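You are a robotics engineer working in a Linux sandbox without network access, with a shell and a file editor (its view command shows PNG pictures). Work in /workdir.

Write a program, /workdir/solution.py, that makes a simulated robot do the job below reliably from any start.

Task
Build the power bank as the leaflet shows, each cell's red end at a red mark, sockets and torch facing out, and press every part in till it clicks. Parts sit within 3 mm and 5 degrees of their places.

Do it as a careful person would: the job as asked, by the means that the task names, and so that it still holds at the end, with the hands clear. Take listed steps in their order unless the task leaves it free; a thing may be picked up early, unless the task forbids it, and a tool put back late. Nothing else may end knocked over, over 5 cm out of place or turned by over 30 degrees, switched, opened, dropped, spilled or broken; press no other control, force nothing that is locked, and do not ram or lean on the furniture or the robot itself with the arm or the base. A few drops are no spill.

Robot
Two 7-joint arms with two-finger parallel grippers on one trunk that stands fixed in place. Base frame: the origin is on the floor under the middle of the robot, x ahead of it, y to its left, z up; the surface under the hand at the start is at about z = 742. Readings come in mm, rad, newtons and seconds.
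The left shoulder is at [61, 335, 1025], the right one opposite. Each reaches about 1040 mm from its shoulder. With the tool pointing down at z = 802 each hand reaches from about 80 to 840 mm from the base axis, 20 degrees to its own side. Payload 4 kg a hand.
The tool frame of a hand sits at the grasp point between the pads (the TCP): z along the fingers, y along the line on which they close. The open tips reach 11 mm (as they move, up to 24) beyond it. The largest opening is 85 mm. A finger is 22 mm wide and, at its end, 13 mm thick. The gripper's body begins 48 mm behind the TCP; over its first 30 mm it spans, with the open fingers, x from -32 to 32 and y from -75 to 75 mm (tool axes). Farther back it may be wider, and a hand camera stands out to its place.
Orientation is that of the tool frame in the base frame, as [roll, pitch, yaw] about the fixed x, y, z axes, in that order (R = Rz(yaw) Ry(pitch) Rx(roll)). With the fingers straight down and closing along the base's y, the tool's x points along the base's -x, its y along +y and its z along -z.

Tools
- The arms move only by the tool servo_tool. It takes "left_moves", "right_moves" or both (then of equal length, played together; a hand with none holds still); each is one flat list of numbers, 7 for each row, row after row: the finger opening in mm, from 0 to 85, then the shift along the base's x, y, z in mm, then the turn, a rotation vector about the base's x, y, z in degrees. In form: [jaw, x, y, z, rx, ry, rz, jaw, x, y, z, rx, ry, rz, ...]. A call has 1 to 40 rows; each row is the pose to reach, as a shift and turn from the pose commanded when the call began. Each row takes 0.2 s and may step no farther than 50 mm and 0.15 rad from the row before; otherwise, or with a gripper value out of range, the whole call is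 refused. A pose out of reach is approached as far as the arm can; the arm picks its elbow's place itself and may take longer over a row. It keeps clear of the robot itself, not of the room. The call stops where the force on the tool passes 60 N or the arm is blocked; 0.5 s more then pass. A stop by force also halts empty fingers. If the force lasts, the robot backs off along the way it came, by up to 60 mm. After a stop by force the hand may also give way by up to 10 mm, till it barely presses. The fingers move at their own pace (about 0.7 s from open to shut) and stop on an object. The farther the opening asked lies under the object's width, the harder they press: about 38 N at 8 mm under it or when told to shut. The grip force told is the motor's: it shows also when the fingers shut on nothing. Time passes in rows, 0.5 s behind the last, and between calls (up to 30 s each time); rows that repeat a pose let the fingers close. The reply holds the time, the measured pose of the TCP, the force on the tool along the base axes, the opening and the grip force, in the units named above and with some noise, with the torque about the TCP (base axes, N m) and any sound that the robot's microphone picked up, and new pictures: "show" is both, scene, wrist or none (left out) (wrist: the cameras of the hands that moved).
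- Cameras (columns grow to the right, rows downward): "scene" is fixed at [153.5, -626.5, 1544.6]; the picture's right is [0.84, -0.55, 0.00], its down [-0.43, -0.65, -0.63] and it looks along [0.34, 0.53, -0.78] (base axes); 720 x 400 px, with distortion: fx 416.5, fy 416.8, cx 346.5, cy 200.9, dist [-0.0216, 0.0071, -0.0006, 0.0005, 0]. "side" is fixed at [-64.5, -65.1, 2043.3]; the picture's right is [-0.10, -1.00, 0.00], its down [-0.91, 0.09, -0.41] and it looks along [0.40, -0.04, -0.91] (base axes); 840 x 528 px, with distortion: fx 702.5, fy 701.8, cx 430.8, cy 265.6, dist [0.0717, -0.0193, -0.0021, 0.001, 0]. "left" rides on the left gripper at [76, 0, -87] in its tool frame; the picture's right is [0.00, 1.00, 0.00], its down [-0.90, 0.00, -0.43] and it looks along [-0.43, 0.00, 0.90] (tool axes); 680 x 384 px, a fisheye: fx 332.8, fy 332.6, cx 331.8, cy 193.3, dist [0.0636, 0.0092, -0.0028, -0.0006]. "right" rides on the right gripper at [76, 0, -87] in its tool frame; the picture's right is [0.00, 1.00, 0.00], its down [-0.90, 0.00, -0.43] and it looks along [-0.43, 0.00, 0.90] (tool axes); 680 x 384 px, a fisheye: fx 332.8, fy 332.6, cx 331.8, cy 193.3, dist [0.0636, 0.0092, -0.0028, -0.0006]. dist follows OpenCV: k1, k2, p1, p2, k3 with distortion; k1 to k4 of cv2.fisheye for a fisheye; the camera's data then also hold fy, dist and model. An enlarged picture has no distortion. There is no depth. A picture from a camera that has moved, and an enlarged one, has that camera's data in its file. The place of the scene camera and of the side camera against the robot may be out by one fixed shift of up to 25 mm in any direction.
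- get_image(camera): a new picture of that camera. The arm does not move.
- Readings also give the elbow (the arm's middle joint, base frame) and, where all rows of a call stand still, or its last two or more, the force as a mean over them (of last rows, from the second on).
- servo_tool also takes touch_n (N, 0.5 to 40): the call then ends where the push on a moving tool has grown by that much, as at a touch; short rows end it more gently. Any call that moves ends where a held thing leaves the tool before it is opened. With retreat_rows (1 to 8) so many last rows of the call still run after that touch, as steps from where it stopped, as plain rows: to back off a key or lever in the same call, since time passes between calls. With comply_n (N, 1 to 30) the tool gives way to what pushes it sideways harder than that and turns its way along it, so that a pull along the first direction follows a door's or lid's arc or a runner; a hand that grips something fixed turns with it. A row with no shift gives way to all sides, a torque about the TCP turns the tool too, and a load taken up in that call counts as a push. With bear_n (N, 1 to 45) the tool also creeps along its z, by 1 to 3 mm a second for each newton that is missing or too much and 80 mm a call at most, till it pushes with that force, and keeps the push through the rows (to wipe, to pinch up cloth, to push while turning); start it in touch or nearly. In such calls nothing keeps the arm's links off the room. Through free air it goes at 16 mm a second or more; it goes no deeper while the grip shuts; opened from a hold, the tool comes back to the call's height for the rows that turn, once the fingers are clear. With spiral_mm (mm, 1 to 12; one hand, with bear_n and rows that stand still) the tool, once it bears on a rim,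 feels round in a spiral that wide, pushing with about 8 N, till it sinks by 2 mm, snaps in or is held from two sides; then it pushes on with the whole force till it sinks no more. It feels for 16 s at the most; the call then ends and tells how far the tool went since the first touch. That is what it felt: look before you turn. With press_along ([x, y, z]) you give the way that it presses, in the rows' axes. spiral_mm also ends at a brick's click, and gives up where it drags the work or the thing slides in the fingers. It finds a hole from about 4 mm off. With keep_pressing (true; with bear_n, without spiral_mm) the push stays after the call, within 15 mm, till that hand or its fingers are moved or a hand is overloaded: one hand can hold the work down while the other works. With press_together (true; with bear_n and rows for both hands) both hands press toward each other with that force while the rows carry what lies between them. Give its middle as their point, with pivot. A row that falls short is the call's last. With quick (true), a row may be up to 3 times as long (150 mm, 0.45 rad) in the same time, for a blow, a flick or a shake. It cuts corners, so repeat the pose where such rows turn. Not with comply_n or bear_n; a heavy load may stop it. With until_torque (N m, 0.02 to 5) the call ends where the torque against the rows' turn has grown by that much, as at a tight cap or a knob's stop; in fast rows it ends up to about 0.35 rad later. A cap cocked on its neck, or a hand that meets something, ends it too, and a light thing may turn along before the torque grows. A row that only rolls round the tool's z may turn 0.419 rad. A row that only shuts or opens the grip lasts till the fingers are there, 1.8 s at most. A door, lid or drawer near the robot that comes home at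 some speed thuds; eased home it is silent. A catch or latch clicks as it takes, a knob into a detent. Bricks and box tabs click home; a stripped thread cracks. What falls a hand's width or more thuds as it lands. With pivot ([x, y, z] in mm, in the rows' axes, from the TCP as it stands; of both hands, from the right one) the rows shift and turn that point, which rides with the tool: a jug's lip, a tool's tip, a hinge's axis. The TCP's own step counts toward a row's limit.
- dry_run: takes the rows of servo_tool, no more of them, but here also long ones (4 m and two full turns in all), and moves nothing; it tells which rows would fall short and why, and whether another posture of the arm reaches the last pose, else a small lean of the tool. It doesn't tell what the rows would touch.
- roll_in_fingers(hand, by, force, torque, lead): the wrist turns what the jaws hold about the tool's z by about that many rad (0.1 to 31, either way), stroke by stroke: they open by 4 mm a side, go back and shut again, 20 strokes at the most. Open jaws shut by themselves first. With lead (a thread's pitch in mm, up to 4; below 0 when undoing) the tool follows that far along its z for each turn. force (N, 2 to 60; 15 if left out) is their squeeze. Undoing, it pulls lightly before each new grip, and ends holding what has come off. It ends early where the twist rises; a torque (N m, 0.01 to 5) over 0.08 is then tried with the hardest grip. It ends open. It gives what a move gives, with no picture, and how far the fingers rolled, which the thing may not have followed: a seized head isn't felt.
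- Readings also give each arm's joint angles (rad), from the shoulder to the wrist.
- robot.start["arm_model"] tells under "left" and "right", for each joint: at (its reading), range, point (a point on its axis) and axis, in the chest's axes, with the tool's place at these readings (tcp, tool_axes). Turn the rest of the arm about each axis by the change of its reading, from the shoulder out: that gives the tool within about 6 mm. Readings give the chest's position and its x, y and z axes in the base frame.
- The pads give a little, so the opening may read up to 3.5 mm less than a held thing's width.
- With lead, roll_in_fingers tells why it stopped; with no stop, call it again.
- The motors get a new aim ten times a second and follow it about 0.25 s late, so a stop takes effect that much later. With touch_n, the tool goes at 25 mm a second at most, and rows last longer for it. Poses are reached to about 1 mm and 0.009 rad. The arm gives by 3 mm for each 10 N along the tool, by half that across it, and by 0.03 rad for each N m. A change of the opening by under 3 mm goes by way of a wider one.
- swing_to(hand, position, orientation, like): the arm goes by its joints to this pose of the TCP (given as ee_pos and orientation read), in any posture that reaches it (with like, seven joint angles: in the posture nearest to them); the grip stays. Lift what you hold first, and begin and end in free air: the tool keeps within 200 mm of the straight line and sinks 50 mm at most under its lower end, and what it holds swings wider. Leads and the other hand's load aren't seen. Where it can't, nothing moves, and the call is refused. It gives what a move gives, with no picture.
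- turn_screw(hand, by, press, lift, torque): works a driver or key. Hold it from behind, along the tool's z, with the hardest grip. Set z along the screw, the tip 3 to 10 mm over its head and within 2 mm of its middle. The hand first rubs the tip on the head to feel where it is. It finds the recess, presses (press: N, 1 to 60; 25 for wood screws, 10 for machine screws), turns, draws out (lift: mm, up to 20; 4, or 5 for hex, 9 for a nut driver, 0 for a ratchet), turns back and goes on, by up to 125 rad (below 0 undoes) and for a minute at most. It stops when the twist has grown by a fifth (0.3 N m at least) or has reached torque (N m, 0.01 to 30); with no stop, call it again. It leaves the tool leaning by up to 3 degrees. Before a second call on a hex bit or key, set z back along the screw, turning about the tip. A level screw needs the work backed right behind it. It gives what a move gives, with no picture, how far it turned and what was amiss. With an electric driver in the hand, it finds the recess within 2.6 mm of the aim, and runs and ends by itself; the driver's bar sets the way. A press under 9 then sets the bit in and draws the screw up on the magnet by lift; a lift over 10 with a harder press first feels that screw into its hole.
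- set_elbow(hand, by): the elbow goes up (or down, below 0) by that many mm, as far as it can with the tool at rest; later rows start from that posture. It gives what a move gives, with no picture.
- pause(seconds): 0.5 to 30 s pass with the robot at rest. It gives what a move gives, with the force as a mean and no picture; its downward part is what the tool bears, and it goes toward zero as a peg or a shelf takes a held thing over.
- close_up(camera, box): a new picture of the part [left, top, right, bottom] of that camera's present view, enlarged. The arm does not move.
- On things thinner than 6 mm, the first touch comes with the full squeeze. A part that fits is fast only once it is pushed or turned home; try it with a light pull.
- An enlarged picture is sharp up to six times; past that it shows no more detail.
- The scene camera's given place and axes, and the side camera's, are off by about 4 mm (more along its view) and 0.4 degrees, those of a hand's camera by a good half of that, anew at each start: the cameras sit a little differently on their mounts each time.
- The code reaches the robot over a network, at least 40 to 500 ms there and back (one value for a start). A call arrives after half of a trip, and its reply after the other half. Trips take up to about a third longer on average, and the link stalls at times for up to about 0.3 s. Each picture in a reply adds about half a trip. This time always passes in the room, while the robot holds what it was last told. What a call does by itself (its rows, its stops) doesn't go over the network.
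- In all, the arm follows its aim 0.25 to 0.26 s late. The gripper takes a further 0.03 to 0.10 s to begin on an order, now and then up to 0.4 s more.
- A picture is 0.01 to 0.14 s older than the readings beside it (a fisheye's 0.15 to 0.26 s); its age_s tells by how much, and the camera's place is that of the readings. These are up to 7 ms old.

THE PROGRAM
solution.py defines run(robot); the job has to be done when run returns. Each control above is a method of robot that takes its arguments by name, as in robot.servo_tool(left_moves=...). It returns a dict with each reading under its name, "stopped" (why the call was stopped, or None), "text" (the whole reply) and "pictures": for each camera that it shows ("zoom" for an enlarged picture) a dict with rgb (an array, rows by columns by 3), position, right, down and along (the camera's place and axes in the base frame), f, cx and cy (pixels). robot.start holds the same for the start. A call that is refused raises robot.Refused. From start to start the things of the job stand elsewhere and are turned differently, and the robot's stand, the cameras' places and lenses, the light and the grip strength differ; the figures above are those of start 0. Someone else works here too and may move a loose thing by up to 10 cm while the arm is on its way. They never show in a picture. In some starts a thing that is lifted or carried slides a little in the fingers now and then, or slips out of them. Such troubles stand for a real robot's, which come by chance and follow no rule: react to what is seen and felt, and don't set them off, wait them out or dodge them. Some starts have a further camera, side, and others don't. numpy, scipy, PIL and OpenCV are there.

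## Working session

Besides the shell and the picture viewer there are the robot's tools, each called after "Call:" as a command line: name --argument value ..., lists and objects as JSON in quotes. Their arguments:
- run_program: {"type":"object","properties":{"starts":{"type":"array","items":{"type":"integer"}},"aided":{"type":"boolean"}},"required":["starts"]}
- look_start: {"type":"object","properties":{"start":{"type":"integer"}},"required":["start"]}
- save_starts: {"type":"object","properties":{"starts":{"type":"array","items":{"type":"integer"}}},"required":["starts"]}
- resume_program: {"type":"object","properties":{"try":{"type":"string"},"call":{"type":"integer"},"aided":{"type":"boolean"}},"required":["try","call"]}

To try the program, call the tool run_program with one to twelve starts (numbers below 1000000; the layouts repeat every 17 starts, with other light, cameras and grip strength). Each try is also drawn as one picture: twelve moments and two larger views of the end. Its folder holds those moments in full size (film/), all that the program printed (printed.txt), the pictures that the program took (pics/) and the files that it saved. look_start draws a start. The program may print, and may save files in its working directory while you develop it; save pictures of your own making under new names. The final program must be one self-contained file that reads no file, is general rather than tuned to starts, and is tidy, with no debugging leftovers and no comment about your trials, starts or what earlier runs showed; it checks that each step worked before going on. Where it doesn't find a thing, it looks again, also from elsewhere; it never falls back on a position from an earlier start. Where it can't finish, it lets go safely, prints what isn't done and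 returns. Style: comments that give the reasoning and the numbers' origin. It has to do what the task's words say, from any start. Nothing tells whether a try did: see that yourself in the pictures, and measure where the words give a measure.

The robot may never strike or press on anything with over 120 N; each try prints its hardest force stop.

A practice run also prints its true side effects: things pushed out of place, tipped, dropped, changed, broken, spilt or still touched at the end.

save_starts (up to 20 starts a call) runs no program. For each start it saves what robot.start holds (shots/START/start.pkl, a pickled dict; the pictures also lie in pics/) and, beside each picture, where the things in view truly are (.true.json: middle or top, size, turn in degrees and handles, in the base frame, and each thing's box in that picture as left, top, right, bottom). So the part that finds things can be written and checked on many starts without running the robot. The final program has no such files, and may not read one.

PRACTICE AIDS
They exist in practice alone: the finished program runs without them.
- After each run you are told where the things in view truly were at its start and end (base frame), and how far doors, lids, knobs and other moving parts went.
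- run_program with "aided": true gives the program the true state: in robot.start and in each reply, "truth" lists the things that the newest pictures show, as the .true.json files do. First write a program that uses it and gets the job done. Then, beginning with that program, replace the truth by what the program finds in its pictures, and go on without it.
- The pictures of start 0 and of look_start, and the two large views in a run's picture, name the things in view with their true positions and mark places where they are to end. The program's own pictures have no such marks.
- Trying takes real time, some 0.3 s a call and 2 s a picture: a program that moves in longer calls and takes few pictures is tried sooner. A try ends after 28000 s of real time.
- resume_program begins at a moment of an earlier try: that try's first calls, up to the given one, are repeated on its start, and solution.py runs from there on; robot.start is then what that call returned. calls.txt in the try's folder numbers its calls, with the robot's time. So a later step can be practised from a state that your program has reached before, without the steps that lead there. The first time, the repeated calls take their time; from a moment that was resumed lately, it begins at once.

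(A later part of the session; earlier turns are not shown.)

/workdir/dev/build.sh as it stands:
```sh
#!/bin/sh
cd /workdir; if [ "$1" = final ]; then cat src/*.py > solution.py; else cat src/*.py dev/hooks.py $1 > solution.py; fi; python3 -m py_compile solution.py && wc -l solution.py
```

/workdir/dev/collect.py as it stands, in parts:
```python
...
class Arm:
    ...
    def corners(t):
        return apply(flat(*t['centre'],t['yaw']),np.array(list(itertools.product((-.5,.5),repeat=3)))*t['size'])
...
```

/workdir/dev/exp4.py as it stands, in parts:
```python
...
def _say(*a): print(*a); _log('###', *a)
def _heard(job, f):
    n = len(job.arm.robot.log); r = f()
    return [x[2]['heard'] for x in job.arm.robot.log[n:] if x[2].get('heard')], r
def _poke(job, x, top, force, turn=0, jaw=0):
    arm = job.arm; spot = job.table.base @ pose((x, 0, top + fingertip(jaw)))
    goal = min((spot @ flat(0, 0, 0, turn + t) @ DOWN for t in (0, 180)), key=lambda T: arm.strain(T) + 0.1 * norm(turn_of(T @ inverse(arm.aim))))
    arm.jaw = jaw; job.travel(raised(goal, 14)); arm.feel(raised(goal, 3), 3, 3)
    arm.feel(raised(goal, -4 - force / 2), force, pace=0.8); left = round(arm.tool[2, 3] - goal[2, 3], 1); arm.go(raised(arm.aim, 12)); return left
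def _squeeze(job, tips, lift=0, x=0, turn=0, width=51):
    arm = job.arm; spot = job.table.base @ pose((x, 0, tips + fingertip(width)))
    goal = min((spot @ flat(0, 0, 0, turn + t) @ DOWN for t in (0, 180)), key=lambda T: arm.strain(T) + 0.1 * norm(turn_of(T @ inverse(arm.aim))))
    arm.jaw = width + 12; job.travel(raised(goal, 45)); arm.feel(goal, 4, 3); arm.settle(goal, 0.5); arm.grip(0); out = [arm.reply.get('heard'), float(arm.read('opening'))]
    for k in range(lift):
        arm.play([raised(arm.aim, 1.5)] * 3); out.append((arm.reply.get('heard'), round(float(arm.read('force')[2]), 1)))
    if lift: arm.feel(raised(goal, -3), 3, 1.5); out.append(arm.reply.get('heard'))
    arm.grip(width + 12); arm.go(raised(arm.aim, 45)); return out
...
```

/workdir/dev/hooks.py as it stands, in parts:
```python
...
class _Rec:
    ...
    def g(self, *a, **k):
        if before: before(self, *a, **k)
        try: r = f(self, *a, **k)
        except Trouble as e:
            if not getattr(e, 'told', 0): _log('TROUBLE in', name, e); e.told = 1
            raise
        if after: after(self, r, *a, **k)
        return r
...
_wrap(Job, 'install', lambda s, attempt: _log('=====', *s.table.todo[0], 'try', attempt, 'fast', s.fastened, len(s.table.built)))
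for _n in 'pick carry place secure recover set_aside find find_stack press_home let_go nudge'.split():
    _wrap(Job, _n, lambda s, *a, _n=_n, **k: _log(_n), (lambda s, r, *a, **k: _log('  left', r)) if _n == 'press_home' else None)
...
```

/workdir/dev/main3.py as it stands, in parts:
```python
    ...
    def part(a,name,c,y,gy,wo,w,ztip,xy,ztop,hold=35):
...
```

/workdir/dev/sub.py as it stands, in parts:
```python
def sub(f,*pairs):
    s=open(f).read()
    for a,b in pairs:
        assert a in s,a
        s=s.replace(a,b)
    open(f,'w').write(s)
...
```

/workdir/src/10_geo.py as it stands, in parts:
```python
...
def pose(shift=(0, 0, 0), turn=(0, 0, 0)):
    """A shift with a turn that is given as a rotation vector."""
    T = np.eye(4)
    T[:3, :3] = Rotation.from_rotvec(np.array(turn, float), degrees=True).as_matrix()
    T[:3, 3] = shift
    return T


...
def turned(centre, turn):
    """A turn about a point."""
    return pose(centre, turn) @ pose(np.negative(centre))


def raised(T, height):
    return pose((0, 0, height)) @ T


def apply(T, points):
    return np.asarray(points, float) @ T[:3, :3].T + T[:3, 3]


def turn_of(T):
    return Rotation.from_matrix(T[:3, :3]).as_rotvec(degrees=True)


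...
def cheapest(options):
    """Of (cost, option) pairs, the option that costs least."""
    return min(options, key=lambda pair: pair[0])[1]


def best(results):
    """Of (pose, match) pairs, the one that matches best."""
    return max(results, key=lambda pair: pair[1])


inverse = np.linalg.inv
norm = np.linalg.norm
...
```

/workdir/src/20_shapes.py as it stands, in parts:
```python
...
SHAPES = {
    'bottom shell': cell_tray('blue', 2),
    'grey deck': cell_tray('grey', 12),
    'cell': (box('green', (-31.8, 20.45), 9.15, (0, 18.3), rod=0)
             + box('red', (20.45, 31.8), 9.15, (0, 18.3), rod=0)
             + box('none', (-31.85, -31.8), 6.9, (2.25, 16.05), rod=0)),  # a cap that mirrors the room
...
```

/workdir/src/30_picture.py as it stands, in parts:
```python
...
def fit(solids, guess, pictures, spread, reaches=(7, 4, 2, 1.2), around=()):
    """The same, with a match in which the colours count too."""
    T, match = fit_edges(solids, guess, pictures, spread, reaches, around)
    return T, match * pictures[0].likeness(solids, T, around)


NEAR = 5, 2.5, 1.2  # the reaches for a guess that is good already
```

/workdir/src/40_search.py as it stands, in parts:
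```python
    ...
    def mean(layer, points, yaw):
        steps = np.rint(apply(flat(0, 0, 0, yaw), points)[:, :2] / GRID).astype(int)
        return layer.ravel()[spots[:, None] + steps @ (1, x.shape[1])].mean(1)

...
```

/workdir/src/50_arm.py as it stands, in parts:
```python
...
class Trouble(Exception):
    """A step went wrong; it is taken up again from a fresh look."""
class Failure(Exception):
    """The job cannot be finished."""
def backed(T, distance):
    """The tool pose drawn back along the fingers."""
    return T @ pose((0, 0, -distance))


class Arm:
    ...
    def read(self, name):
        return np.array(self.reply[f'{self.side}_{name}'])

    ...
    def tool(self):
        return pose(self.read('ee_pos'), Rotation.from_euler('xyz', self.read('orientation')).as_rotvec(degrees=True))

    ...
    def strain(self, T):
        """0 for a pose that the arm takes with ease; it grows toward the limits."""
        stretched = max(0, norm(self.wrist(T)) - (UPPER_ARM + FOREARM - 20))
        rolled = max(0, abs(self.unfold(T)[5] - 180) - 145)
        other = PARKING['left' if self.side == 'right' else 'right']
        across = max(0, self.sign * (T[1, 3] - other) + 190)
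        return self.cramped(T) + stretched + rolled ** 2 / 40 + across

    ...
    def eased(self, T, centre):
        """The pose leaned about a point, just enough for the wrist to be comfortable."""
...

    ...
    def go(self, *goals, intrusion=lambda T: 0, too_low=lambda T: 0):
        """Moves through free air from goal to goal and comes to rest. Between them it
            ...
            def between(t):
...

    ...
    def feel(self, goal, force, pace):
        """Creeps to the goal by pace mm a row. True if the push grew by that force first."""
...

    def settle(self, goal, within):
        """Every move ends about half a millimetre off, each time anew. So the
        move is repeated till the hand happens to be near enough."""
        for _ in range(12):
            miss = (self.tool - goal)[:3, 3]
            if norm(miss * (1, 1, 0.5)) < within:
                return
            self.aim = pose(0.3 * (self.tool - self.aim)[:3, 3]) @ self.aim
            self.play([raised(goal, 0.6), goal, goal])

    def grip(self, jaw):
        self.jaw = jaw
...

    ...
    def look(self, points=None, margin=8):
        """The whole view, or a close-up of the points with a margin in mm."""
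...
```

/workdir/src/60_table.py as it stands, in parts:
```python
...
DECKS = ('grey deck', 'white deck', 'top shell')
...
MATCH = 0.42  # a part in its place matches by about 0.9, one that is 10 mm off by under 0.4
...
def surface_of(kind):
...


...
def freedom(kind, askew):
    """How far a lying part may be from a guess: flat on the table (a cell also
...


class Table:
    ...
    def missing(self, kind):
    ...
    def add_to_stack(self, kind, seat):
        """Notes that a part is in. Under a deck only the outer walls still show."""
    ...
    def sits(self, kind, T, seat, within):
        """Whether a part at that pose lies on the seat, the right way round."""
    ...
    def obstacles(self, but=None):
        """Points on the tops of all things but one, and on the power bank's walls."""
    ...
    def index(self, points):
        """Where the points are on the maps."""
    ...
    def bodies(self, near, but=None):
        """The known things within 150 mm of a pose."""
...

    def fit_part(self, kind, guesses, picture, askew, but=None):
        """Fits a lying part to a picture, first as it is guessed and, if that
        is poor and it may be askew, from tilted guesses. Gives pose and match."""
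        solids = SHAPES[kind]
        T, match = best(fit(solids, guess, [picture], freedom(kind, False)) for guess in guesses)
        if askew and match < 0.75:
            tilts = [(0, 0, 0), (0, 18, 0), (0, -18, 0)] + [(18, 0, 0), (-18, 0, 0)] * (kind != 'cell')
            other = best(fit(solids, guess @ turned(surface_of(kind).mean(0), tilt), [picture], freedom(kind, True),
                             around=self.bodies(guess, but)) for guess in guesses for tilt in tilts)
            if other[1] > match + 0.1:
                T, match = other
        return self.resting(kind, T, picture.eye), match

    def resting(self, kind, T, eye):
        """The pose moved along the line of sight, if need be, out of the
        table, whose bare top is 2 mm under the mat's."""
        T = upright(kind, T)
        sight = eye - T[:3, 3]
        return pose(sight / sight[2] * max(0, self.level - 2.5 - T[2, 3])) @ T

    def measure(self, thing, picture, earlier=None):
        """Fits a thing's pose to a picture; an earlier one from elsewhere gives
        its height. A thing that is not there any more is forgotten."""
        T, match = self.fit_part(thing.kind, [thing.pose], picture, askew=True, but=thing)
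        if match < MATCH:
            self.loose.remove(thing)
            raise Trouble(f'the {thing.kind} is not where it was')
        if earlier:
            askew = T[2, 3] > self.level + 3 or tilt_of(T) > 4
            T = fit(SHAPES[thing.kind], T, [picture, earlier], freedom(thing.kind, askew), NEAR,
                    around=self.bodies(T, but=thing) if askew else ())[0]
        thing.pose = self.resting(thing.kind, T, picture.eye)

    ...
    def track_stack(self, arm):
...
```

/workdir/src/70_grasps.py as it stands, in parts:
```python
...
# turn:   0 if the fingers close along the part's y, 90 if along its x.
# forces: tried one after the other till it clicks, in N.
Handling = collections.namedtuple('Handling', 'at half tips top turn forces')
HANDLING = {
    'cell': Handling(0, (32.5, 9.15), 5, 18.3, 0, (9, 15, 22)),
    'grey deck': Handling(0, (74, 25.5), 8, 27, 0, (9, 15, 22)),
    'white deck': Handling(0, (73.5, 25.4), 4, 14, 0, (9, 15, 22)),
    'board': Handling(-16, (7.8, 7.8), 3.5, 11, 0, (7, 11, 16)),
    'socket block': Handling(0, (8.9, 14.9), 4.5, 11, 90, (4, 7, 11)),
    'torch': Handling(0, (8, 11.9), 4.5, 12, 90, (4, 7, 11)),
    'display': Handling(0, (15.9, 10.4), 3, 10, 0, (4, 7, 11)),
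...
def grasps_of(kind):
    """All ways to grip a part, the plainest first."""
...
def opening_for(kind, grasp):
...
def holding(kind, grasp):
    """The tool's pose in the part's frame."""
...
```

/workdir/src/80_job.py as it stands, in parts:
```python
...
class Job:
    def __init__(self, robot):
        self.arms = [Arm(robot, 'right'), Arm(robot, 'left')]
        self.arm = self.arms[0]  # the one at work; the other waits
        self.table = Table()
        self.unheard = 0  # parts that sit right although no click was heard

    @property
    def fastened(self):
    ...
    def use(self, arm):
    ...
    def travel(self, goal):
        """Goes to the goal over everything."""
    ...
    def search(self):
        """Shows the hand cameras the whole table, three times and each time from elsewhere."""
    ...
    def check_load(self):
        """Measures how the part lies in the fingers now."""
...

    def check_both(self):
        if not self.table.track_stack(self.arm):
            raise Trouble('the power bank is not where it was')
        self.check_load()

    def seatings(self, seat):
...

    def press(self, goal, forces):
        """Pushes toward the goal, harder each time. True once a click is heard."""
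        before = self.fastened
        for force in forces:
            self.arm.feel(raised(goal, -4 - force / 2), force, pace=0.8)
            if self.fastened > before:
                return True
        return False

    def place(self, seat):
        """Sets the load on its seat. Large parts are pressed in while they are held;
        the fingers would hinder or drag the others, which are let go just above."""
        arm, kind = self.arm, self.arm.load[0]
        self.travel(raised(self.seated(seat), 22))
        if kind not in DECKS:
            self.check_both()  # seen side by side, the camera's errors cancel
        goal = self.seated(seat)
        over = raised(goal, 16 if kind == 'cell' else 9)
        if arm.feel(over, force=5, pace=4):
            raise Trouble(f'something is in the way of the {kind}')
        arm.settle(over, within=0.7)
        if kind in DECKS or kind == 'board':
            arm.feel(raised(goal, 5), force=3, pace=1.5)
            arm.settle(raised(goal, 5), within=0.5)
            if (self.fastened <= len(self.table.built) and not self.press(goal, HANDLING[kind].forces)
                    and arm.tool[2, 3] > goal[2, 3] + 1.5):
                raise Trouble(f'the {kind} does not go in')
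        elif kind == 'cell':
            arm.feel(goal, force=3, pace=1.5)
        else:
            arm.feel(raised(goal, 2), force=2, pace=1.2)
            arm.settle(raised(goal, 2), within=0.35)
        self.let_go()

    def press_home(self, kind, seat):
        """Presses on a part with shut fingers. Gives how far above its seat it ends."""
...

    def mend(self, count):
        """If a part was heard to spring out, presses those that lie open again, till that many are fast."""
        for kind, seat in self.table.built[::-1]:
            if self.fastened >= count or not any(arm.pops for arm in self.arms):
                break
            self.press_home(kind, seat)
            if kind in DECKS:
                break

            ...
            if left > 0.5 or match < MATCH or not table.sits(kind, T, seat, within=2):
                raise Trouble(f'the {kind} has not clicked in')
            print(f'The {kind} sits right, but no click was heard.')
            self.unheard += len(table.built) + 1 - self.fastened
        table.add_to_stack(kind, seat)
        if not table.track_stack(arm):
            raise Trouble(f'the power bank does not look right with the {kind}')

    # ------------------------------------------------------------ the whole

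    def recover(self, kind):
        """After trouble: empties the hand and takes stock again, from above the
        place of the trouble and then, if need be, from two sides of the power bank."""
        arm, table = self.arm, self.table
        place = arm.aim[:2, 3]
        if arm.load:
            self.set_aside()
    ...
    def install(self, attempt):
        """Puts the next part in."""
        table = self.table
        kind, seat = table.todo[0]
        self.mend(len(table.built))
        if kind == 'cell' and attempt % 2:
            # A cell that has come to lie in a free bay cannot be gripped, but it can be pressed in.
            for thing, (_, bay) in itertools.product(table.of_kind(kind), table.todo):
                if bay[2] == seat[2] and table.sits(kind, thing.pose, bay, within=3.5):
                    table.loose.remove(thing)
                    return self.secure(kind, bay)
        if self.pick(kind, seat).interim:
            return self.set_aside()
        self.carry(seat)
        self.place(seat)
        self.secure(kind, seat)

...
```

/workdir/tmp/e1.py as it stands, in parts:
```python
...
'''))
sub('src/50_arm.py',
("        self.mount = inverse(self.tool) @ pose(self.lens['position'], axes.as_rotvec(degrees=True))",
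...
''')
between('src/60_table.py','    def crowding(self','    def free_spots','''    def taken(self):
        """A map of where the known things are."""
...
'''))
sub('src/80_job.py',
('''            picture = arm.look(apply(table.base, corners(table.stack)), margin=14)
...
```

```bash
cd /workdir && python3 - <<'E'
import sys;sys.path[:0]=['dev']
from sub import *
between('src/60_table.py','    def fit_part(','    def resting(','''    def may_lean(self, kind, T, but):
        """Whether a part at that pose touches something that could tilt it."""
        if kind == 'cell':  # the ribs of the cells' tray are on no map
            return True
        points = apply(T, surface_of(kind))[::7, None, :2]
        return norm(points - self.obstacles(but)[::3, :2], axis=-1).min() < 5

    def fit_part(self, kind, guesses, picture, askew, but=None, fitter=fit):
        """Fits a lying part to a picture, first as it is guessed and, if that
        is poor and it may be askew, from tilted guesses. Gives pose and match."""
        solids = SHAPES[kind]
        T, match = best(fitter(solids, guess, [picture], freedom(kind, False)) for guess in guesses)
        # A tilt also explains away one unclear edge, so it needs a reason.
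        if askew and (match < MATCH or match < 0.75 and self.may_lean(kind, T, but)):
            tilts = [(0, 0, 0), (0, 18, 0), (0, -18, 0)] + [(18, 0, 0), (-18, 0, 0)] * (kind != 'cell')
            other = best(fitter(solids, guess @ turned(surface_of(kind).mean(0), tilt), [picture], freedom(kind, True),
                                around=self.bodies(guess, but)) for guess in guesses for tilt in tilts)
            if other[1] > match + 0.1:
                T, match = other
        return self.resting(kind, T, picture.eye), match

''')
sub('src/60_table.py',('''        T, match = self.fit_part(thing.kind, [thing.pose], picture, askew=True, but=thing)
''','''        fitter = fit_edges if earlier else fit  # from close by, its top mirrors the hand
        T, match = self.fit_part(thing.kind, [thing.pose], picture, askew=True, but=thing, fitter=fitter)
'''))
sub('src/50_arm.py',('''        move is repeated till the hand happens to be near enough."""
''','''        move is repeated till the hand happens to be near enough."""
        if norm(turn_of(goal @ inverse(self.aim))) > 3 or norm((goal - self.aim)[:3, 3]) > 10:
            self.go(goal)
'''))
sub('src/70_grasps.py',("'cell': Handling(0, (32.5, 9.15), 5, 18.3, 0, (9, 15, 22))","'cell': Handling(0, (32.5, 9.15), 5, 18.3, 0, (9, 15, 19, 24))"),
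 ("'socket block': Handling(0, (8.9, 14.9), 4.5, 11, 90, (4, 7, 11))","'socket block': Handling(0, (8.9, 14.9), 4.5, 11, 90, (4, 5, 6.5, 9))"),
 ("'torch': Handling(0, (8, 11.9), 4.5, 12, 90, (4, 7, 11))","'torch': Handling(0, (8, 11.9), 4.5, 12, 90, (4, 5, 6.5, 9))"),
 ("# forces: tried one after the other till it clicks, in N.\n","# forces: tried one after the other till it clicks, in N. They rise slowly for\n#         the parts at the ends, where about 11 N lever the decks out again.\n"))
between('src/80_job.py','    def press(self, goal, forces):','    def place(','''    def press(self, goal, forces):
        """Pushes toward the goal, harder each time, till something is heard. True if that is a click."""
        arm, before = self.arm, self.fastened
        sounds = arm.snaps + arm.pops
        for force in forces:
            arm.feel(raised(goal, -4 - force / 2), force, pace=0.8)
            if arm.snaps + arm.pops > sounds:
                break
        return self.fastened > before

''')
between('src/80_job.py','    def mend(self, count):','    # ------------------------------------------------------------ the whole','''    def reseat(self, kind, seat):
        """A deck that has sprung out does not click in again by a push from above.
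        It does once it is gripped, or else lifted a little and pushed home."""
        table, before = self.table, self.fastened
        grasps = [grasp for grasp in grasps_of(kind) if not grasp.interim and not grasp.shift and grasp.gap == 6]
        options = itertools.product(self.arms, grasps)
        arm, grasp = cheapest((arm.strain(table.base @ pose(seat) @ holding(kind, grasp)) + grasp.effort
                               + 2 * (arm is not self.arm), (arm, grasp)) for arm, grasp in options)
        self.use(arm)
        arm.jaw = opening = opening_for(kind, grasp)
        self.travel(raised(table.base @ pose(seat) @ holding(kind, grasp), 110))
        self.check_stack()
        goal = table.base @ pose(seat) @ holding(kind, grasp)
        over = backed(goal, table.height - seat[2] + 10)
        arm.go(over)
        if arm.feel(goal, force=4, pace=3):
            raise Trouble(f'the fingers met something beside the {kind}')
        arm.settle(goal, within=0.6)
        arm.grip(0)
        if self.fastened <= before:
            arm.go(raised(goal, 15))
            self.guide_in(kind, goal)
        arm.grip(opening)
        arm.go(over)

    def mend(self, parts):
        """Makes these parts fast again if one was heard to spring out. The sound does not
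        tell which: first come the decks from below, then the parts that lie open on them."""
        pops = sum(arm.pops for arm in self.arms)
        if pops > self.mended:
            on_top = list(itertools.takewhile(lambda part: part[0] not in DECKS, parts[::-1]))
            for kind, seat in [part for part in parts if part[0] in DECKS] + on_top:
                if self.fastened < len(parts):
                    (self.reseat if kind in DECKS else self.press_home)(kind, seat)
            self.mended = pops

    def secure(self, kind, seat):
        """Presses a part in till it clicks, and looks whether it sits right."""
        table = self.table
        left = self.press_home(kind, seat) if self.fastened <= len(table.built) else 0
        for _ in range(2):  # mending may spring something else
            self.mend(table.built + [(kind, seat)])
        arm = self.arm
        arm.jaw = 60
        view = raised(arm.aim @ pose((-20, 0, 0)), 60)
        arm.go(arm.eased(view, view[:3, 3]))
        if self.fastened <= len(table.built):
            # Without a click, sight and touch must both say that it is home.
            table.track_stack(arm)
            guess = table.base @ pose(seat)
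            T, match = fit(SHAPES[kind], guess, [arm.look(apply(guess, corners(SHAPES[kind])))],
                           (3, 3, 0.5, 0.3, 0.5, 5), NEAR, around=[(table.stack, table.base)])
            if left > 0.5 or match < MATCH or not table.sits(kind, T, seat, within=2):
                raise Trouble(f'the {kind} has not clicked in')
            print(f'The {kind} sits right, but a click is missing.')
            self.unheard += len(table.built) + 1 - self.fastened
        table.add_to_stack(kind, seat)
        self.check_stack()

''')
sub('src/80_job.py',('''        self.unheard = 0  # parts that sit right although no click was heard
''','''        self.unheard = 0  # parts that sit right although no click was heard
        self.mended = 0  # how many of the parts that sprang out have been seen to
'''),
('''    def check_both(self):
        if not self.table.track_stack(self.arm):
            raise Trouble('the power bank is not where it was')
        self.check_load()
''','''    def check_stack(self):
        if not self.table.track_stack(self.arm):
            raise Trouble('the power bank is not where it was, or does not look right')

    def check_both(self):
        self.check_stack()
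        self.check_load()
'''),
('''            arm.feel(raised(goal, 5), force=3, pace=1.5)
            arm.settle(raised(goal, 5), within=0.5)
            if (self.fastened <= len(self.table.built) and not self.press(goal, HANDLING[kind].forces)
                    and arm.tool[2, 3] > goal[2, 3] + 1.5):
                raise Trouble(f'the {kind} does not go in')
''','''            if not self.guide_in(kind, goal) and arm.tool[2, 3] > goal[2, 3] + 1.5:
                raise Trouble(f'the {kind} does not go in')
'''),
('''    def place(self, seat):
''','''    def guide_in(self, kind, goal):
        """Lines a held part up just above its seat and presses it in. True if it clicks."""
        before = self.fastened
        self.arm.feel(raised(goal, 5), force=3, pace=1.5)
        self.arm.settle(raised(goal, 5), within=0.5)
        return self.fastened > before or self.press(goal, HANDLING[kind].forces)

    def place(self, seat):
'''),
("        self.mend(len(table.built))\n","        self.mend(table.built)\n"))
sub('dev/hooks.py',("press_home let_go nudge'","press_home let_go nudge reseat'"))
E
cat > dev/exp5.py <<'E'

# ---- experiment: provoked pops, mended by the program
HANDLING['socket block'] = HANDLING['socket block']._replace(forces=(12, 12))
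HANDLING['torch'] = HANDLING['torch']._replace(forces=(19, 4))
_inst = Job.install
def _install(self, attempt):
    t = self.table; n = len(t.built); _inst(self, attempt); m = len(t.built)
    if m > n and m > 10: print(m, 'fast', self.fastened, 'pops', self.mended, 'unheard', self.unheard)
    if m > n and m in (13, 16):
        for x, force in ((60, 23), (-59, 20), (60, 14), (-59, 26)):
            h = _heard(self, lambda: _poke(self, x, (60 if x > 0 else 59) if m == 13 else 64, force, 90))[0]
            _say(m, x, force, h, _heard(self, lambda: (self.mend(t.built), self.mend(t.built)))[0], self.fastened)
            if self.fastened < m: raise Failure('not mended')
Job.install = _install
E
python3 - <<'E'
s=open('/workdir/dev/exp4.py').read()
open('/workdir/dev/poke.py','w').write(s[:s.index('def _squeeze')])
E
dev/build.sh "dev/poke.py dev/exp5.py"; python3 - <<'E'
import sys;sys.path[:0]=['/workdir/dev']
from lib import *
print([ (g.turn,g.lean,g.effort) for g in grasps_of('top shell') if not g.interim and not g.shift and g.gap==6])
E
```

```text
1728 solution.py
[(0, 0, np.float64(0.0)), (180, 0, np.float64(0.0)), (0, -5, np.float64(1.5)), (0, 5, np.float64(1.5)), (180, -5, np.float64(1.5)), (180, 5, np.float64(1.5)), (0, -10, np.float64(3.0)), (0, 10, np.float64(3.0)), (180, -10, np.float64(3.0)), (180, 10, np.float64(3.0)), (0, -16, np.float64(4.8)), (0, 16, np.float64(4.8)), (180, -16, np.float64(4.8)), (180, 16, np.float64(4.8))]
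```

Call:
run_program --starts '[191,192,193,194]'

```text
start 191: the program ran to its end; ended at 2099 s after 997 calls; force stops 0; side effects: none; picture: runs/026_start191/film.png
truly, at the start (base frame, mm): blue bottom shell middle [251.0, -150.0, 751.0], turned -81.0 degrees; green cell middle [241.0, 236.0, 753.0], turned 134.0 degrees; green cell middle [371.0, 404.0, 749.0], turned 138.0 degrees; green cell middle [394.0, 275.0, 755.0], turned 84.0 degrees; green cell middle [465.0, 312.0, 755.0], turned 163.0 degrees; grey cell deck middle [421.0, -7.0, 756.0], turned -92.0 degrees; green cell middle [259.0, 152.0, 755.0], turned -117.0 degrees; green cell middle [335.0, 191.0, 755.0], turned -96.0 degrees; green cell middle [384.0, 185.0, 755.0], turned -96.0 degrees; green cell middle [417.0, 128.0, 754.0], turned -91.0 degrees; white board deck middle [527.0, 11.0, 751.0], turned -87.0 degrees; green charger board middle [328.0, -319.0, 747.0], turned 103.0 degrees; black socket block middle [467.0, -388.0, 745.0], turned 113.0 degrees; yellow torch middle [325.0, -126.0, 748.0], turned 40.0 degrees; charge display middle [345.0, -18.0, 747.0], turned 59.0 degrees; blue top shell middle [437.0, -209.0, 752.0], turned 65.0 degrees
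truly, at the end (base frame, mm): blue bottom shell middle [250.0, -157.0, 751.0], turned -78.0 degrees; green cell middle [268.0, -190.0, 776.0], turned -79.0 degrees; green cell middle [232.0, -125.0, 776.0], turned -78.0 degrees; green cell middle [268.0, -190.0, 754.0], turned -78.0 degrees; green cell middle [246.0, -194.0, 776.0], turned -78.0 degrees; grey cell deck middle [250.0, -157.0, 768.0], turned -78.0 degrees; green cell middle [254.0, -120.0, 776.0], turned -78.0 degrees; green cell middle [254.0, -120.0, 754.0], turned -78.0 degrees; green cell middle [232.0, -125.0, 754.0], turned -78.0 degrees; green cell middle [246.0, -194.0, 754.0], turned -79.0 degrees; white board deck middle [250.0, -157.0, 786.0], turned -78.0 degrees; green charger board middle [250.0, -157.0, 794.0], turned -79.0 degrees; black socket block middle [238.0, -99.0, 794.0], turned -78.0 degrees; yellow torch middle [262.0, -216.0, 795.0], turned -78.0 degrees; charge display middle [254.0, -175.0, 799.0], turned -79.0 degrees; blue top shell middle [250.0, -157.0, 799.0], turned -78.0 degrees
Again, as the part slipped out of the fingers
Again, as the fingers met something beside the cell
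11 fast 11 pops 0 unheard 0
12 fast 12 pops 1 unheard 0
13 fast 13 pops 3 unheard 0
13 60 23 ['pop, pop'] ['snap', 'snap'] 13
13 -59 20 ['pop, pop'] ['snap', 'snap'] 13
13 60 14 ['pop'] ['snap'] 13
13 -59 26 ['pop, pop'] ['snap', 'snap'] 13
14 fast 14 pops 10 unheard 0
15 fast 15 pops 10 unheard 0
16 fast 16 pops 10 unheard 0
16 60 23 ['pop, pop'] ['snap', 'snap'] 16
16 -59 20 ['pop, pop'] ['snap', 'snap'] 16
16 60 14 ['pop'] ['snap'] 16
16 -59 26 ['pop, pop'] ['snap', 'snap'] 16
The power bank is built.

start 192: the program ran to its end; ended at 1737 s after 975 calls; force stops 0; side effects: none; picture: runs/026_start192/film.png
truly, at the start (base frame, mm): blue bottom shell middle [282.0, -20.0, 751.0], turned -99.0 degrees; green cell middle [255.0, 251.0, 756.0], turned 153.0 degrees; green cell middle [308.0, 363.0, 749.0], turned -10.0 degrees; green cell middle [358.0, 311.0, 755.0], turned -85.0 degrees; green cell middle [302.0, 409.0, 749.0], turned -145.0 degrees; grey cell deck middle [425.0, -62.0, 756.0], turned 84.0 degrees; green cell middle [280.0, 170.0, 755.0], turned -90.0 degrees; green cell middle [330.0, 170.0, 755.0], turned -90.0 degrees; green cell middle [380.0, 170.0, 755.0], turned -90.0 degrees; green cell middle [530.0, 98.0, 751.0], turned 178.0 degrees; white board deck middle [524.0, -10.0, 751.0], turned -98.0 degrees; green charger board middle [276.0, -187.0, 747.0], turned 15.0 degrees; black socket block middle [494.0, -391.0, 745.0], turned 52.0 degrees; yellow torch middle [412.0, -163.0, 748.0], turned -88.0 degrees; charge display middle [358.0, -334.0, 747.0], turned -20.0 degrees; blue top shell middle [484.0, -294.0, 752.0], turned -33.0 degrees
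truly, at the end (base frame, mm): blue bottom shell middle [276.0, -15.0, 751.0], turned -99.0 degrees; green cell middle [281.0, -51.0, 776.0], turned -98.0 degrees; green cell middle [270.0, 22.0, 776.0], turned -99.0 degrees; green cell middle [281.0, -51.0, 754.0], turned -98.0 degrees; green cell middle [292.0, 19.0, 776.0], turned -99.0 degrees; grey cell deck middle [276.0, -15.0, 768.0], turned -99.0 degrees; green cell middle [259.0, -48.0, 754.0], turned -99.0 degrees; green cell middle [270.0, 22.0, 754.0], turned -99.0 degrees; green cell middle [292.0, 19.0, 754.0], turned -99.0 degrees; green cell middle [259.0, -48.0, 776.0], turned -98.0 degrees; white board deck middle [276.0, -15.0, 786.0], turned -99.0 degrees; green charger board middle [276.0, -15.0, 794.0], turned -99.0 degrees; black socket block middle [285.0, 44.0, 794.0], turned -98.0 degrees; yellow torch middle [266.0, -74.0, 795.0], turned -99.0 degrees; charge display middle [273.0, -32.0, 799.0], turned -99.0 degrees; blue top shell middle [276.0, -15.0, 799.0], turned -99.0 degrees
11 fast 11 pops 0 unheard 0
12 fast 12 pops 1 unheard 0
13 fast 13 pops 2 unheard 0
13 60 23 ['pop, pop'] ['snap', 'snap'] 13
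13 -59 20 ['pop, pop'] ['snap', 'snap'] 13
13 60 14 ['pop'] ['snap'] 13
13 -59 26 ['pop, pop'] ['snap', 'snap'] 13
14 fast 14 pops 9 unheard 0
15 fast 15 pops 9 unheard 0
16 fast 16 pops 9 unheard 0
16 60 23 ['pop, pop'] ['snap', 'snap'] 16
16 -59 20 ['pop, pop'] ['snap', 'snap'] 16
16 60 14 [] [] 16
16 -59 26 ['pop, pop'] ['snap', 'snap'] 16
The power bank is built.

start 193: the program ran to its end; ended at 2020 s after 997 calls; force stops 0; side effects: none; picture: runs/026_start193/film.png
truly, at the start (base frame, mm): blue bottom shell middle [298.0, 46.0, 751.0], turned -95.0 degrees; green cell middle [324.0, 475.0, 749.0], turned -66.0 degrees; green cell middle [380.0, 392.0, 755.0], turned 90.0 degrees; green cell middle [436.0, 402.0, 755.0], turned 70.0 degrees; green cell middle [599.0, 399.0, 751.0], turned -142.0 degrees; grey cell deck middle [468.0, 128.0, 756.0], turned -80.0 degrees; green cell middle [282.0, 281.0, 753.0], turned -157.0 degrees; green cell middle [380.0, 270.0, 755.0], turned -90.0 degrees; green cell middle [432.0, 288.0, 757.0], turned 119.0 degrees; green cell middle [480.0, 270.0, 755.0], turned 90.0 degrees; white board deck middle [571.0, 194.0, 751.0], turned -96.0 degrees; green charger board middle [381.0, 156.0, 747.0], turned -102.0 degrees; black socket block middle [511.0, -50.0, 747.0], turned 13.0 degrees; yellow torch middle [384.0, 1.0, 748.0], turned -103.0 degrees; charge display middle [355.0, -76.0, 747.0], turned -166.0 degrees; blue top shell middle [431.0, -188.0, 752.0], turned 121.0 degrees
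truly, at the end (base frame, mm): blue bottom shell middle [292.0, 42.0, 751.0], turned -94.0 degrees; green cell middle [284.0, 78.0, 776.0], turned -94.0 degrees; green cell middle [278.0, 7.0, 754.0], turned -94.0 degrees; green cell middle [300.0, 5.0, 754.0], turned -94.0 degrees; green cell middle [300.0, 5.0, 776.0], turned -94.0 degrees; grey cell deck middle [292.0, 42.0, 768.0], turned -94.0 degrees; green cell middle [306.0, 76.0, 776.0], turned -94.0 degrees; green cell middle [284.0, 78.0, 754.0], turned -94.0 degrees; green cell middle [278.0, 7.0, 776.0], turned -95.0 degrees; green cell middle [306.0, 76.0, 754.0], turned -95.0 degrees; white board deck middle [292.0, 42.0, 786.0], turned -94.0 degrees; green charger board middle [292.0, 42.0, 794.0], turned -94.0 degrees; black socket block middle [296.0, 100.0, 794.0], turned -93.0 degrees; yellow torch middle [287.0, -18.0, 795.0], turned -93.0 degrees; charge display middle [291.0, 24.0, 799.0], turned -94.0 degrees; blue top shell middle [292.0, 42.0, 799.0], turned -94.0 degrees
Again, as the part slipped out of the fingers
Again, as the part slipped out of the fingers
Again, as the left arm was stopped on its way
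11 fast 11 pops 0 unheard 0
12 fast 12 pops 0 unheard 0
13 fast 13 pops 2 unheard 0
13 60 23 ['pop, pop'] ['snap', 'snap'] 13
13 -59 20 ['pop, pop'] ['snap', 'snap'] 13
13 60 14 ['pop'] ['snap'] 13
13 -59 26 ['pop, pop'] ['snap', 'snap'] 13
14 fast 14 pops 9 unheard 0
15 fast 15 pops 9 unheard 0
16 fast 16 pops 9 unheard 0
16 60 23 ['pop, pop'] ['snap', 'snap'] 16
16 -59 20 ['pop, pop'] ['snap', 'snap'] 16
16 60 14 ['pop'] ['snap'] 16
16 -59 26 ['pop, pop'] ['snap', 'snap'] 16
The power bank is built.

start 194: the program ran to its end; ended at 2006 s after 1022 calls; force stops 0; side effects: none; picture: runs/026_start194/film.png
truly, at the start (base frame, mm): blue bottom shell middle [320.0, -58.0, 751.0], turned -94.0 degrees; green cell middle [253.0, 221.0, 751.0], turned -48.0 degrees; green cell middle [393.0, 235.0, 755.0], turned 86.0 degrees; green cell middle [443.0, 232.0, 755.0], turned 86.0 degrees; green cell middle [461.0, 188.0, 755.0], turned -7.0 degrees; grey cell deck middle [405.0, -165.0, 756.0], turned 85.0 degrees; green cell middle [225.0, -58.0, 751.0], turned 134.0 degrees; green cell middle [371.0, 165.0, 757.0], turned -52.0 degrees; green cell middle [334.0, 64.0, 751.0], turned 0.0 degrees; green cell middle [519.0, 84.0, 751.0], turned -170.0 degrees; white board deck middle [521.0, -76.0, 751.0], turned -97.0 degrees; green charger board middle [378.0, -305.0, 747.0], turned -154.0 degrees; black socket block middle [302.0, -428.0, 745.0], turned 116.0 degrees; yellow torch middle [392.0, -43.0, 748.0], turned 104.0 degrees; charge display middle [315.0, -218.0, 747.0], turned 157.0 degrees; blue top shell middle [505.0, -298.0, 752.0], turned -95.0 degrees
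truly, at the end (base frame, mm): blue bottom shell middle [314.0, -53.0, 751.0], turned -96.0 degrees; green cell middle [322.0, -89.0, 776.0], turned -96.0 degrees; green cell middle [322.0, -89.0, 754.0], turned -95.0 degrees; green cell middle [329.0, -19.0, 776.0], turned -95.0 degrees; green cell middle [300.0, -87.0, 776.0], turned -96.0 degrees; grey cell deck middle [314.0, -53.0, 768.0], turned -96.0 degrees; green cell middle [307.0, -16.0, 776.0], turned -97.0 degrees; green cell middle [300.0, -87.0, 754.0], turned -95.0 degrees; green cell middle [329.0, -19.0, 754.0], turned -95.0 degrees; green cell middle [307.0, -16.0, 754.0], turned -96.0 degrees; white board deck middle [314.0, -53.0, 786.0], turned -96.0 degrees; green charger board middle [314.0, -53.0, 794.0], turned -96.0 degrees; black socket block middle [320.0, 6.0, 794.0], turned -97.0 degrees; yellow torch middle [308.0, -113.0, 795.0], turned -95.0 degrees; charge display middle [312.0, -71.0, 799.0], turned -96.0 degrees; blue top shell middle [314.0, -53.0, 799.0], turned -96.0 degrees
11 fast 11 pops 0 unheard 0
12 fast 12 pops 1 unheard 0
13 fast 13 pops 2 unheard 0
13 60 23 ['pop, pop'] ['snap', 'snap'] 13
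13 -59 20 ['pop, pop'] ['snap', 'snap'] 13
13 60 14 ['pop'] ['snap'] 13
13 -59 26 ['pop, pop'] ['snap', 'snap'] 13
14 fast 14 pops 9 unheard 0
15 fast 15 pops 9 unheard 0
16 fast 16 pops 9 unheard 0
16 60 23 ['pop, pop'] ['snap', 'snap'] 16
16 -59 20 ['pop, pop'] ['snap', 'snap'] 16
16 60 14 ['pop'] ['snap'] 16
16 -59 26 ['pop, pop'] ['snap', 'snap'] 16
The power bank is built.
```

```bash
cd /workdir && grep -n "TROUBLE" runs/026_start19[13]/trace.txt; c=$(grep "TROUBLE.*stopped on" runs/026_start193/trace.txt | sed 's/^\[\([0-9]*\).*/\1/'); awk -F'[][ ]' -v c=$c '$2>=c-30 && $2<=c+22' runs/026_start193/trace.txt | grep -v "m0.[0-3]" | cut -c1-220; c=$(grep "TROUBLE.*met some" runs/026_start191/trace.txt | sed 's/^\[\([0-9]*\).*/\1/'); echo; awk -F'[][ ]' -v c=$c '$2>=c-25 && $2<=c+22' runs/026_start191/trace.txt | grep -v "m0.[0-3]" | cut -c1-200
```

```text
runs/026_start191/trace.txt:215:[251 511] TROUBLE in go the part slipped out of the fingers
runs/026_start191/trace.txt:373:[426 871] TROUBLE in pick the fingers met something beside the cell
runs/026_start193/trace.txt:152:[187 365] TROUBLE in go the part slipped out of the fingers
runs/026_start193/trace.txt:381:[422 817] TROUBLE in go the part slipped out of the fingers
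runs/026_start193/trace.txt:384:[423 818] TROUBLE in go the left arm was stopped on its way
[393 765]    fit cell m0.82 e0.86 [366.88  72.62 778.13] y-95.9 t0.8 d [-0.79  0.19 -0.4 ] [-0.02  0.27 -0.31] pic [393]
[393 765]   seated [308.91  78.92 796.16] y-95.2 t5.3 load [-1.87 -0.2  29.61] y0.3 t5.3
[393 765] place
[393 765]    to [308.91  78.92 818.16] y-95.2 t5.3 risk [0.4 0.4 0.6 0.7 0.8 1.  1.1 1.2 1.4 1.5]
[396 771]    fit stack m0.94 e0.97 [294.06  43.65 741.88] y-95.6 t0.0 d [ 0.18 -0.59  0.18] [-0.   -0.   -0.07] pic [396]
[398 773]    fit cell m0.89 e0.93 [308.42  77.88 788.15] y-95.2 t0.4 d [ 0.23 -0.17  0.21] [ 0.02 -0.3   0.36] pic [398]
[398 773]   seated [308.51  78.85 795.95] y-95.6 t5.0 load [-1.62 -0.02 29.42] y-0.0 t5.0
[399 774]    feel 5 free tool-goal [-0.21  0.05 -0.05] z 811.9 F [ 0.2  0.  -0.6]
[399 774]    settle 0.7 n 0 [-0.21  0.05 -0.05] [ 0.53  0.27 -0.1 ]
[400 776]    feel 3 touch tool-goal [ 0.79  0.45 12.75] z 808.7 F [ 0.   0.1 -0.3]
[400 776] let_go
[401 778]    grip 26 25.9 F [-0.9  0.3 -0.5]
[402 779] secure
[402 779] press_home
[404 783]    settle 1 n 1 [-0.85  0.49  0.4 ] [-0.29 -0.06 -0.24]
[405 788]    HEARD snap
[405 788]    feel 9 touch tool-goal [-0.55 -0.51  9.  ] z 809.4 F [-0.6  0.1  1.8]
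[406 790]   left 0.5
[409 793]    fit stack m0.95 e0.96 [290.78  44.31 741.76] y-92.9 t0.0 d [-0.35 -3.33  0.06] [-0.   -0.    2.63] pic [409]
[409 793] ===== cell (35.5, -11, 24.8) try 0 fast 7 7
[409 793] pick
[409 793]   plan left [  2.8 180.    0.    6.   -5.    8.    0.    0. ] [385.57 146.54 745.27] y-24.3 t1.4 ov 0.0 tool [  9.   0. 193.]
[412 800]    fit cell m0.97 e0.98 [385.86 146.75 746.23] y-23.9 t2.1 d [0.2  0.31 0.96] [ 0.   -0.73  0.38] pic [412]
[412 800]    fit board m0.59 e0.75 [380.9  156.14 741.19] y-102.1 t0.4 d [1.19 0.58 0.75] [-0.16  0.11  0.34] pic [412]
[412 800]   plan left [  2.8 180.    0.    6.   -5.    8.    0.    0. ] [385.86 146.75 746.23] y-23.9 t2.1 ov 0.0 tool [  8.  -1. 193.]
[414 804]    tidy 1 [ 58.  30.  30. 112. -10.  46.  -1.] [ 53.  29.  22. 112.  -4.  45.  -6.] [ 177.  149. 1386.]
[415 806]    feel 5 free tool-goal [-0.77  0.12 -0.46] z 803.1 F [ 0.7 -0.3  0. ]
[415 806]    settle 1.2 n 0 [-0.77  0.12 -0.46] [0.24 0.14 0.03]
[418 809]    fit cell m0.94 e1.00 [385.45 147.13 745.62] y-24.1 t0.9 d [-0.55  0.18 -0.59] [-0.    1.19 -0.16] pic [418]
[418 809]    fit cell m0.94 e0.99 [385.62 146.92 745.89] y-24.0 t1.1 d [ 0.25 -0.12  0.27] [-0.   -0.23  0.1 ] pic [418, 412]
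[419 810]    settle 1 n 1 [-0.1  -0.56  0.42] [0.32 0.06 0.08]
[420 813]    feel 4 free tool-goal [-0.24 -0.38 -0.41] z 775.1 F [0.6 0.1 0.1]
[421 814]    grip 0 18.9 F [0.  0.5 0.2]
[422 817] TROUBLE in go the part slipped out of the fingers
[422 817] recover
[423 818]    STOPPED stopped in row 1 (left hand): the held thing left the tool; the commanded pose is now the measured one
[423 818] TROUBLE in go the left arm was stopped on its way
[423 818] recover
[429 826]    fit stack m0.85 e0.93 [290.85  44.7  741.76] y-93.1 t0.0 d [-0.39  0.05  0.06] [-0.01 -0.   -0.17] pic [429]
[433 830]    fit cell m0.98 e0.99 [391.05 151.57 743.78] y-19.0 t5.4 d [-1.23 -0.64  2.08] [0.   5.44 1.  ] pic [433]
[433 830]   scan - [] + [('cell', '[391.05 151.57 743.78] y-19.0 t5.4')]
[433 830] ===== cell (35.5, -11, 24.8) try 2 fast 7 7
[433 830] pick
[433 830]   plan left [  1.5 180.    8.1   6.    0.    0.    0.    0. ] [391.05 151.57 743.78] y-19.0 t5.4 ov 0.0 tool [  2.   5. 189.]
[436 834]    fit cell m0.94 e0.95 [391.48 151.62 744.52] y-19.0 t5.1 d [0.32 0.19 0.77] [ 0.   -0.33  0.01] pic [436]
[436 834]    fit board m0.70 e0.80 [380.91 156.39 741.12] y-102.3 t0.6 d [-0.24 -0.04 -0.07] [-0.02  0.16 -0.23] pic [436]
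[436 834]   plan left [  1.5 180.    8.1   6.    0.    0.    0.    0. ] [391.48 151.62 744.52] y-19.0 t5.1 ov 0.0 tool [  2.   5. 189.]
[438 839]    feel 5 free tool-goal [-0.04  0.07 -0.16] z 800.5 F [ 0.8 -0.8 -0.2]
[438 839]    settle 1.2 n 0 [-0.04  0.07 -0.16] [-0.25 -0.1  -0.02]
[441 841]    fit cell m0.96 e0.98 [391.09 151.58 744.46] y-18.9 t5.6 d [-0.35 -0.16 -0.09] [-0.    0.49  0.11] pic [441]
[441 841]    fit cell m0.97 e1.00 [391.37 151.54 744.74] y-18.9 t5.4 d [0.25 0.05 0.3 ] [ 0.   -0.18 -0.02] pic [441, 436]
[441 841]    settle 1 n 0 [-0.13  0.23  0.1 ] [-0.36 -0.4  -0.1 ]
[442 844]    feel 4 free tool-goal [-0.33  0.37 -0.33] z 772.6 F [-0.1 -0.2  0. ]
[443 846]    grip 0 18.9 F [ 0.1  0.5 -0.1]
[444 848] carry
[444 848]    to [360.4   80.99 807.4 ] y-93.1 t0.0 risk [1.  1.  1.  1.  1.  1.  0.9 0.7 0.6 0.4]

[401 819]    fit cell m0.95 e0.98 [ 252.72 -119.2   788.16] y-79.4 t0.2 d [ 0.25 -0.06  0.26] [ 0.   -0.19  0.1 ] pic [401]
[401 819]   seated [ 254.02 -119.8   795.34] y-79.9 t0.1 load [-1.17  0.22 29.04] y-0.2 t0.1
[402 821]    feel 5 free tool-goal [-1.72  0.4  -1.64] z 809.7 F [-0.1 -0.2 -0.4]
[404 824]    settle 0.7 n 2 [-0.02  0.4  -0.04] [-0.16  0.06 -0.07]
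[405 825]    feel 3 touch tool-goal [ 0.18 -0.   12.96] z 808.3 F [-0.3  0.6  0.8]
[405 825] let_go
[406 827]    grip 26 25.0 F [1.3 0.2 0.9]
[407 828] secure
[407 828] press_home
[409 832]    settle 1 n 1 [-0.18 -0.08 -0.6 ] [ 0.13 -0.07  0.17]
[410 838]    HEARD snap
[410 838]    feel 9 touch tool-goal [-0.78 -0.48  9.2 ] z 809.4 F [ 0.2 -0.9  0.9]
[411 840]   left 0.6999999999999318
[414 843]    fit stack m0.89 e0.91 [ 247.16 -154.95  741.51] y-78.4 t0.0 d [-0.88 -1.78  0.01] [ 0.   -0.01  1.39] pic [414]
[414 843] ===== cell (35.5, -11, 24.8) try 0 fast 7 7
[414 843] pick
[414 843]   plan left [  4.7 180.    0.    6.    5.   15.    0.    0. ] [241.57 236.76 741.74] y134.6 t2.2 ov 0.0 tool [ -8.  13. 325.]
[418 856]    fit cell m0.97 e0.99 [241.83 236.05 742.91] y134.0 t2.2 d [-0.73  0.31  1.15] [-0.    0.04 -0.56] pic [418]
[418 856]   plan left [  4.7 180.    0.    6.    5.   15.    0.    0. ] [241.83 236.05 742.91] y134.0 t2.2 ov 0.0 tool [ -8.  13. 325.]
[421 862]    tidy 2 [  45.   23.   49.  137.  -35.   47. -101.] [  33.   20.   32.  136.  -29.   43. -110.] [ 186.  214. 1410.]
[422 865]    feel 5 free tool-goal [ 0.91 -0.28 -0.67] z 798.4 F [ 0.1 -0.9 -0.4]
[422 865]    settle 1.2 n 0 [ 0.91 -0.28 -0.67] [-0.31 -0.54 -0.1 ]
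[424 866]    fit cell m0.81 e0.87 [241.78 235.79 742.87] y133.7 t2.6 d [-0.15  0.21 -0.05] [-0.    0.38 -0.29] pic [424]
[424 866]    fit cell m0.89 e0.95 [241.79 236.   743.16] y133.9 t2.5 d [ 0.13 -0.16  0.3 ] [-0.   -0.11  0.13] pic [424, 418]
[425 868]    settle 1 n 1 [ 0.2  -0.4  -0.53] [-0.2  -0.43  0.01]
[426 871]    feel 4 touch tool-goal [1.48 0.39 2.59] z 774.9 F [0.8 0.4 0.8]
[426 871] TROUBLE in pick the fingers met something beside the cell
[426 871] recover
[437 886]   scan - [] + []
[441 901]    fit stack m0.81 e0.83 [ 247.09 -154.72  741.67] y-78.2 t0.0 d [-0.25 -0.02  0.17] [-0.   -0.01  0.12] pic [441]
[443 903]   scan - [] + []
[443 903] ===== cell (35.5, -11, 24.8) try 1 fast 7 7
[443 903] pick
[443 903]   plan left [  4.7 180.    0.    6.   -5.   15.    0.    0. ] [464.89 311.74 744.22] y163.2 t1.4 ov 0.0 tool [-15.   1. 335.]
[447 923]    tidy 2 [  38.   35.   54.  111.  -36.   53. -118.] [  17.   27.   21.  110.  -14.   45. -140.] [ 256.  187. 1369.]
```

```bash
cd /workdir; python3 - <<'E'
import glob,re,collections
ev=[];runs=0;sl=set()
for f in sorted(glob.glob('runs/0*/trace.txt')):
    n=int(f[5:8])
    if n<16 or n in(20,24): continue
    runs+=1;kind=None;t0=0;phase=None
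    for l in open(f):
        m=re.match(r'\[(\d+) (\d+)\] (.*)',l)
        if not m: continue
        t=int(m.group(2));s=m.group(3)
        k=re.search(r'===== ([a-z ]+) \(',s)
        if k: kind=k.group(1)
        if s.strip().startswith('grip 0'): t0=t;phase='lift'
        if s in('carry','place','set_aside'): phase=s
        if 'TROUBLE' in s and 'slipped' in s: ev.append((kind,phase,t-t0));sl.add(f)
print(runs,len(sl),len(ev));print(collections.Counter((k,p) for k,p,t in ev));print(sorted(t for *_,t in ev))
E
cat dev/drops.py; awk 'length>120{print FILENAME":"FNR": "length}' src/*.py
```

```text
59 30 76
Counter({('cell', 'carry'): 36, ('cell', 'place'): 9, ('cell', 'lift'): 5, ('board', 'carry'): 4, ('button', 'place'): 4, ('board', 'place'): 3, ('board', 'lift'): 2, ('button', 'lift'): 2, ('socket block', 'place'): 2, ('grey deck', 'place'): 2, ('display', 'lift'): 1, ('socket block', 'carry'): 1, ('white deck', 'place'): 1, ('display', 'place'): 1, ('button', 'carry'): 1, ('grey deck', 'carry'): 1, ('top shell', 'carry'): 1})
[1, 1, 2, 3, 3, 4, 4, 4, 5, 5, 5, 5, 5, 5, 5, 5, 5, 5, 6, 6, 6, 6, 6, 6, 6, 6, 7, 7, 7, 8, 8, 8, 8, 8, 8, 8, 9, 9, 9, 9, 9, 10, 10, 10, 10, 10, 11, 11, 11, 11, 13, 13, 14, 14, 14, 14, 15, 16, 17, 17, 17, 18, 18, 20, 20, 20, 21, 22, 23, 24, 24, 28, 31, 31, 33, 105]


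# forced drops, to practise the recovery
import zlib as _z
_D = dict(armed=False, n=0)
def _arm_drop(s, seat, chance):
    _D['armed'] = _D['on'] and _D['rng'].random() < chance * (2 if s.arm.load[0] not in ('cell',) + DECKS else 1)
_wrap(Job, 'carry', lambda s, seat: _arm_drop(s, seat, .14))
_wrap(Job, 'place', lambda s, seat: _arm_drop(s, seat, .08))
_call = Arm.call
def _dcall(s, control, **k):
    if 'rng' not in _D:
        seed = _z.crc32(s.robot.start['pictures']['scene']['rgb'].tobytes()) % 9973; _D['rng'] = np.random.default_rng(seed); _D['on'] = _D['rng'].random() < DROP_SHARE; _log('drops', _D['on'])
    key = f'{s.side}_moves'
    if control == 'servo_tool' and _D['armed'] and s.load and len(k[key]) > 7 * 8:
        _D['armed'] = False; rows = np.reshape(k[key], (-1, 7)); i = _D['rng'].integers(3, len(rows) - 2)
        rows = np.vstack([rows, rows[-1:], rows[-1:], rows[-1:], rows[-1:]])[:min(i + 7, 40)]; rows[i:i + 2, 0] = min(s.width + 14, 85)
        _log('DROP', s.load[0], 'row', i, 'at', (s.aim[:3, 3] + rows[min(i + 1, len(rows) - 1), 1:4]).round()); k[key] = rows.ravel().tolist()
        _call(s, control, **k); _call(s, control, **{key: [0.] * 14}); s.reply['stopped'] = 'dropped'; return
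    _call(s, control, **k)
Arm.call = _dcall
DROP_SHARE = 0.5
src/80_job.py:77: 124
src/80_job.py:258: 124
```

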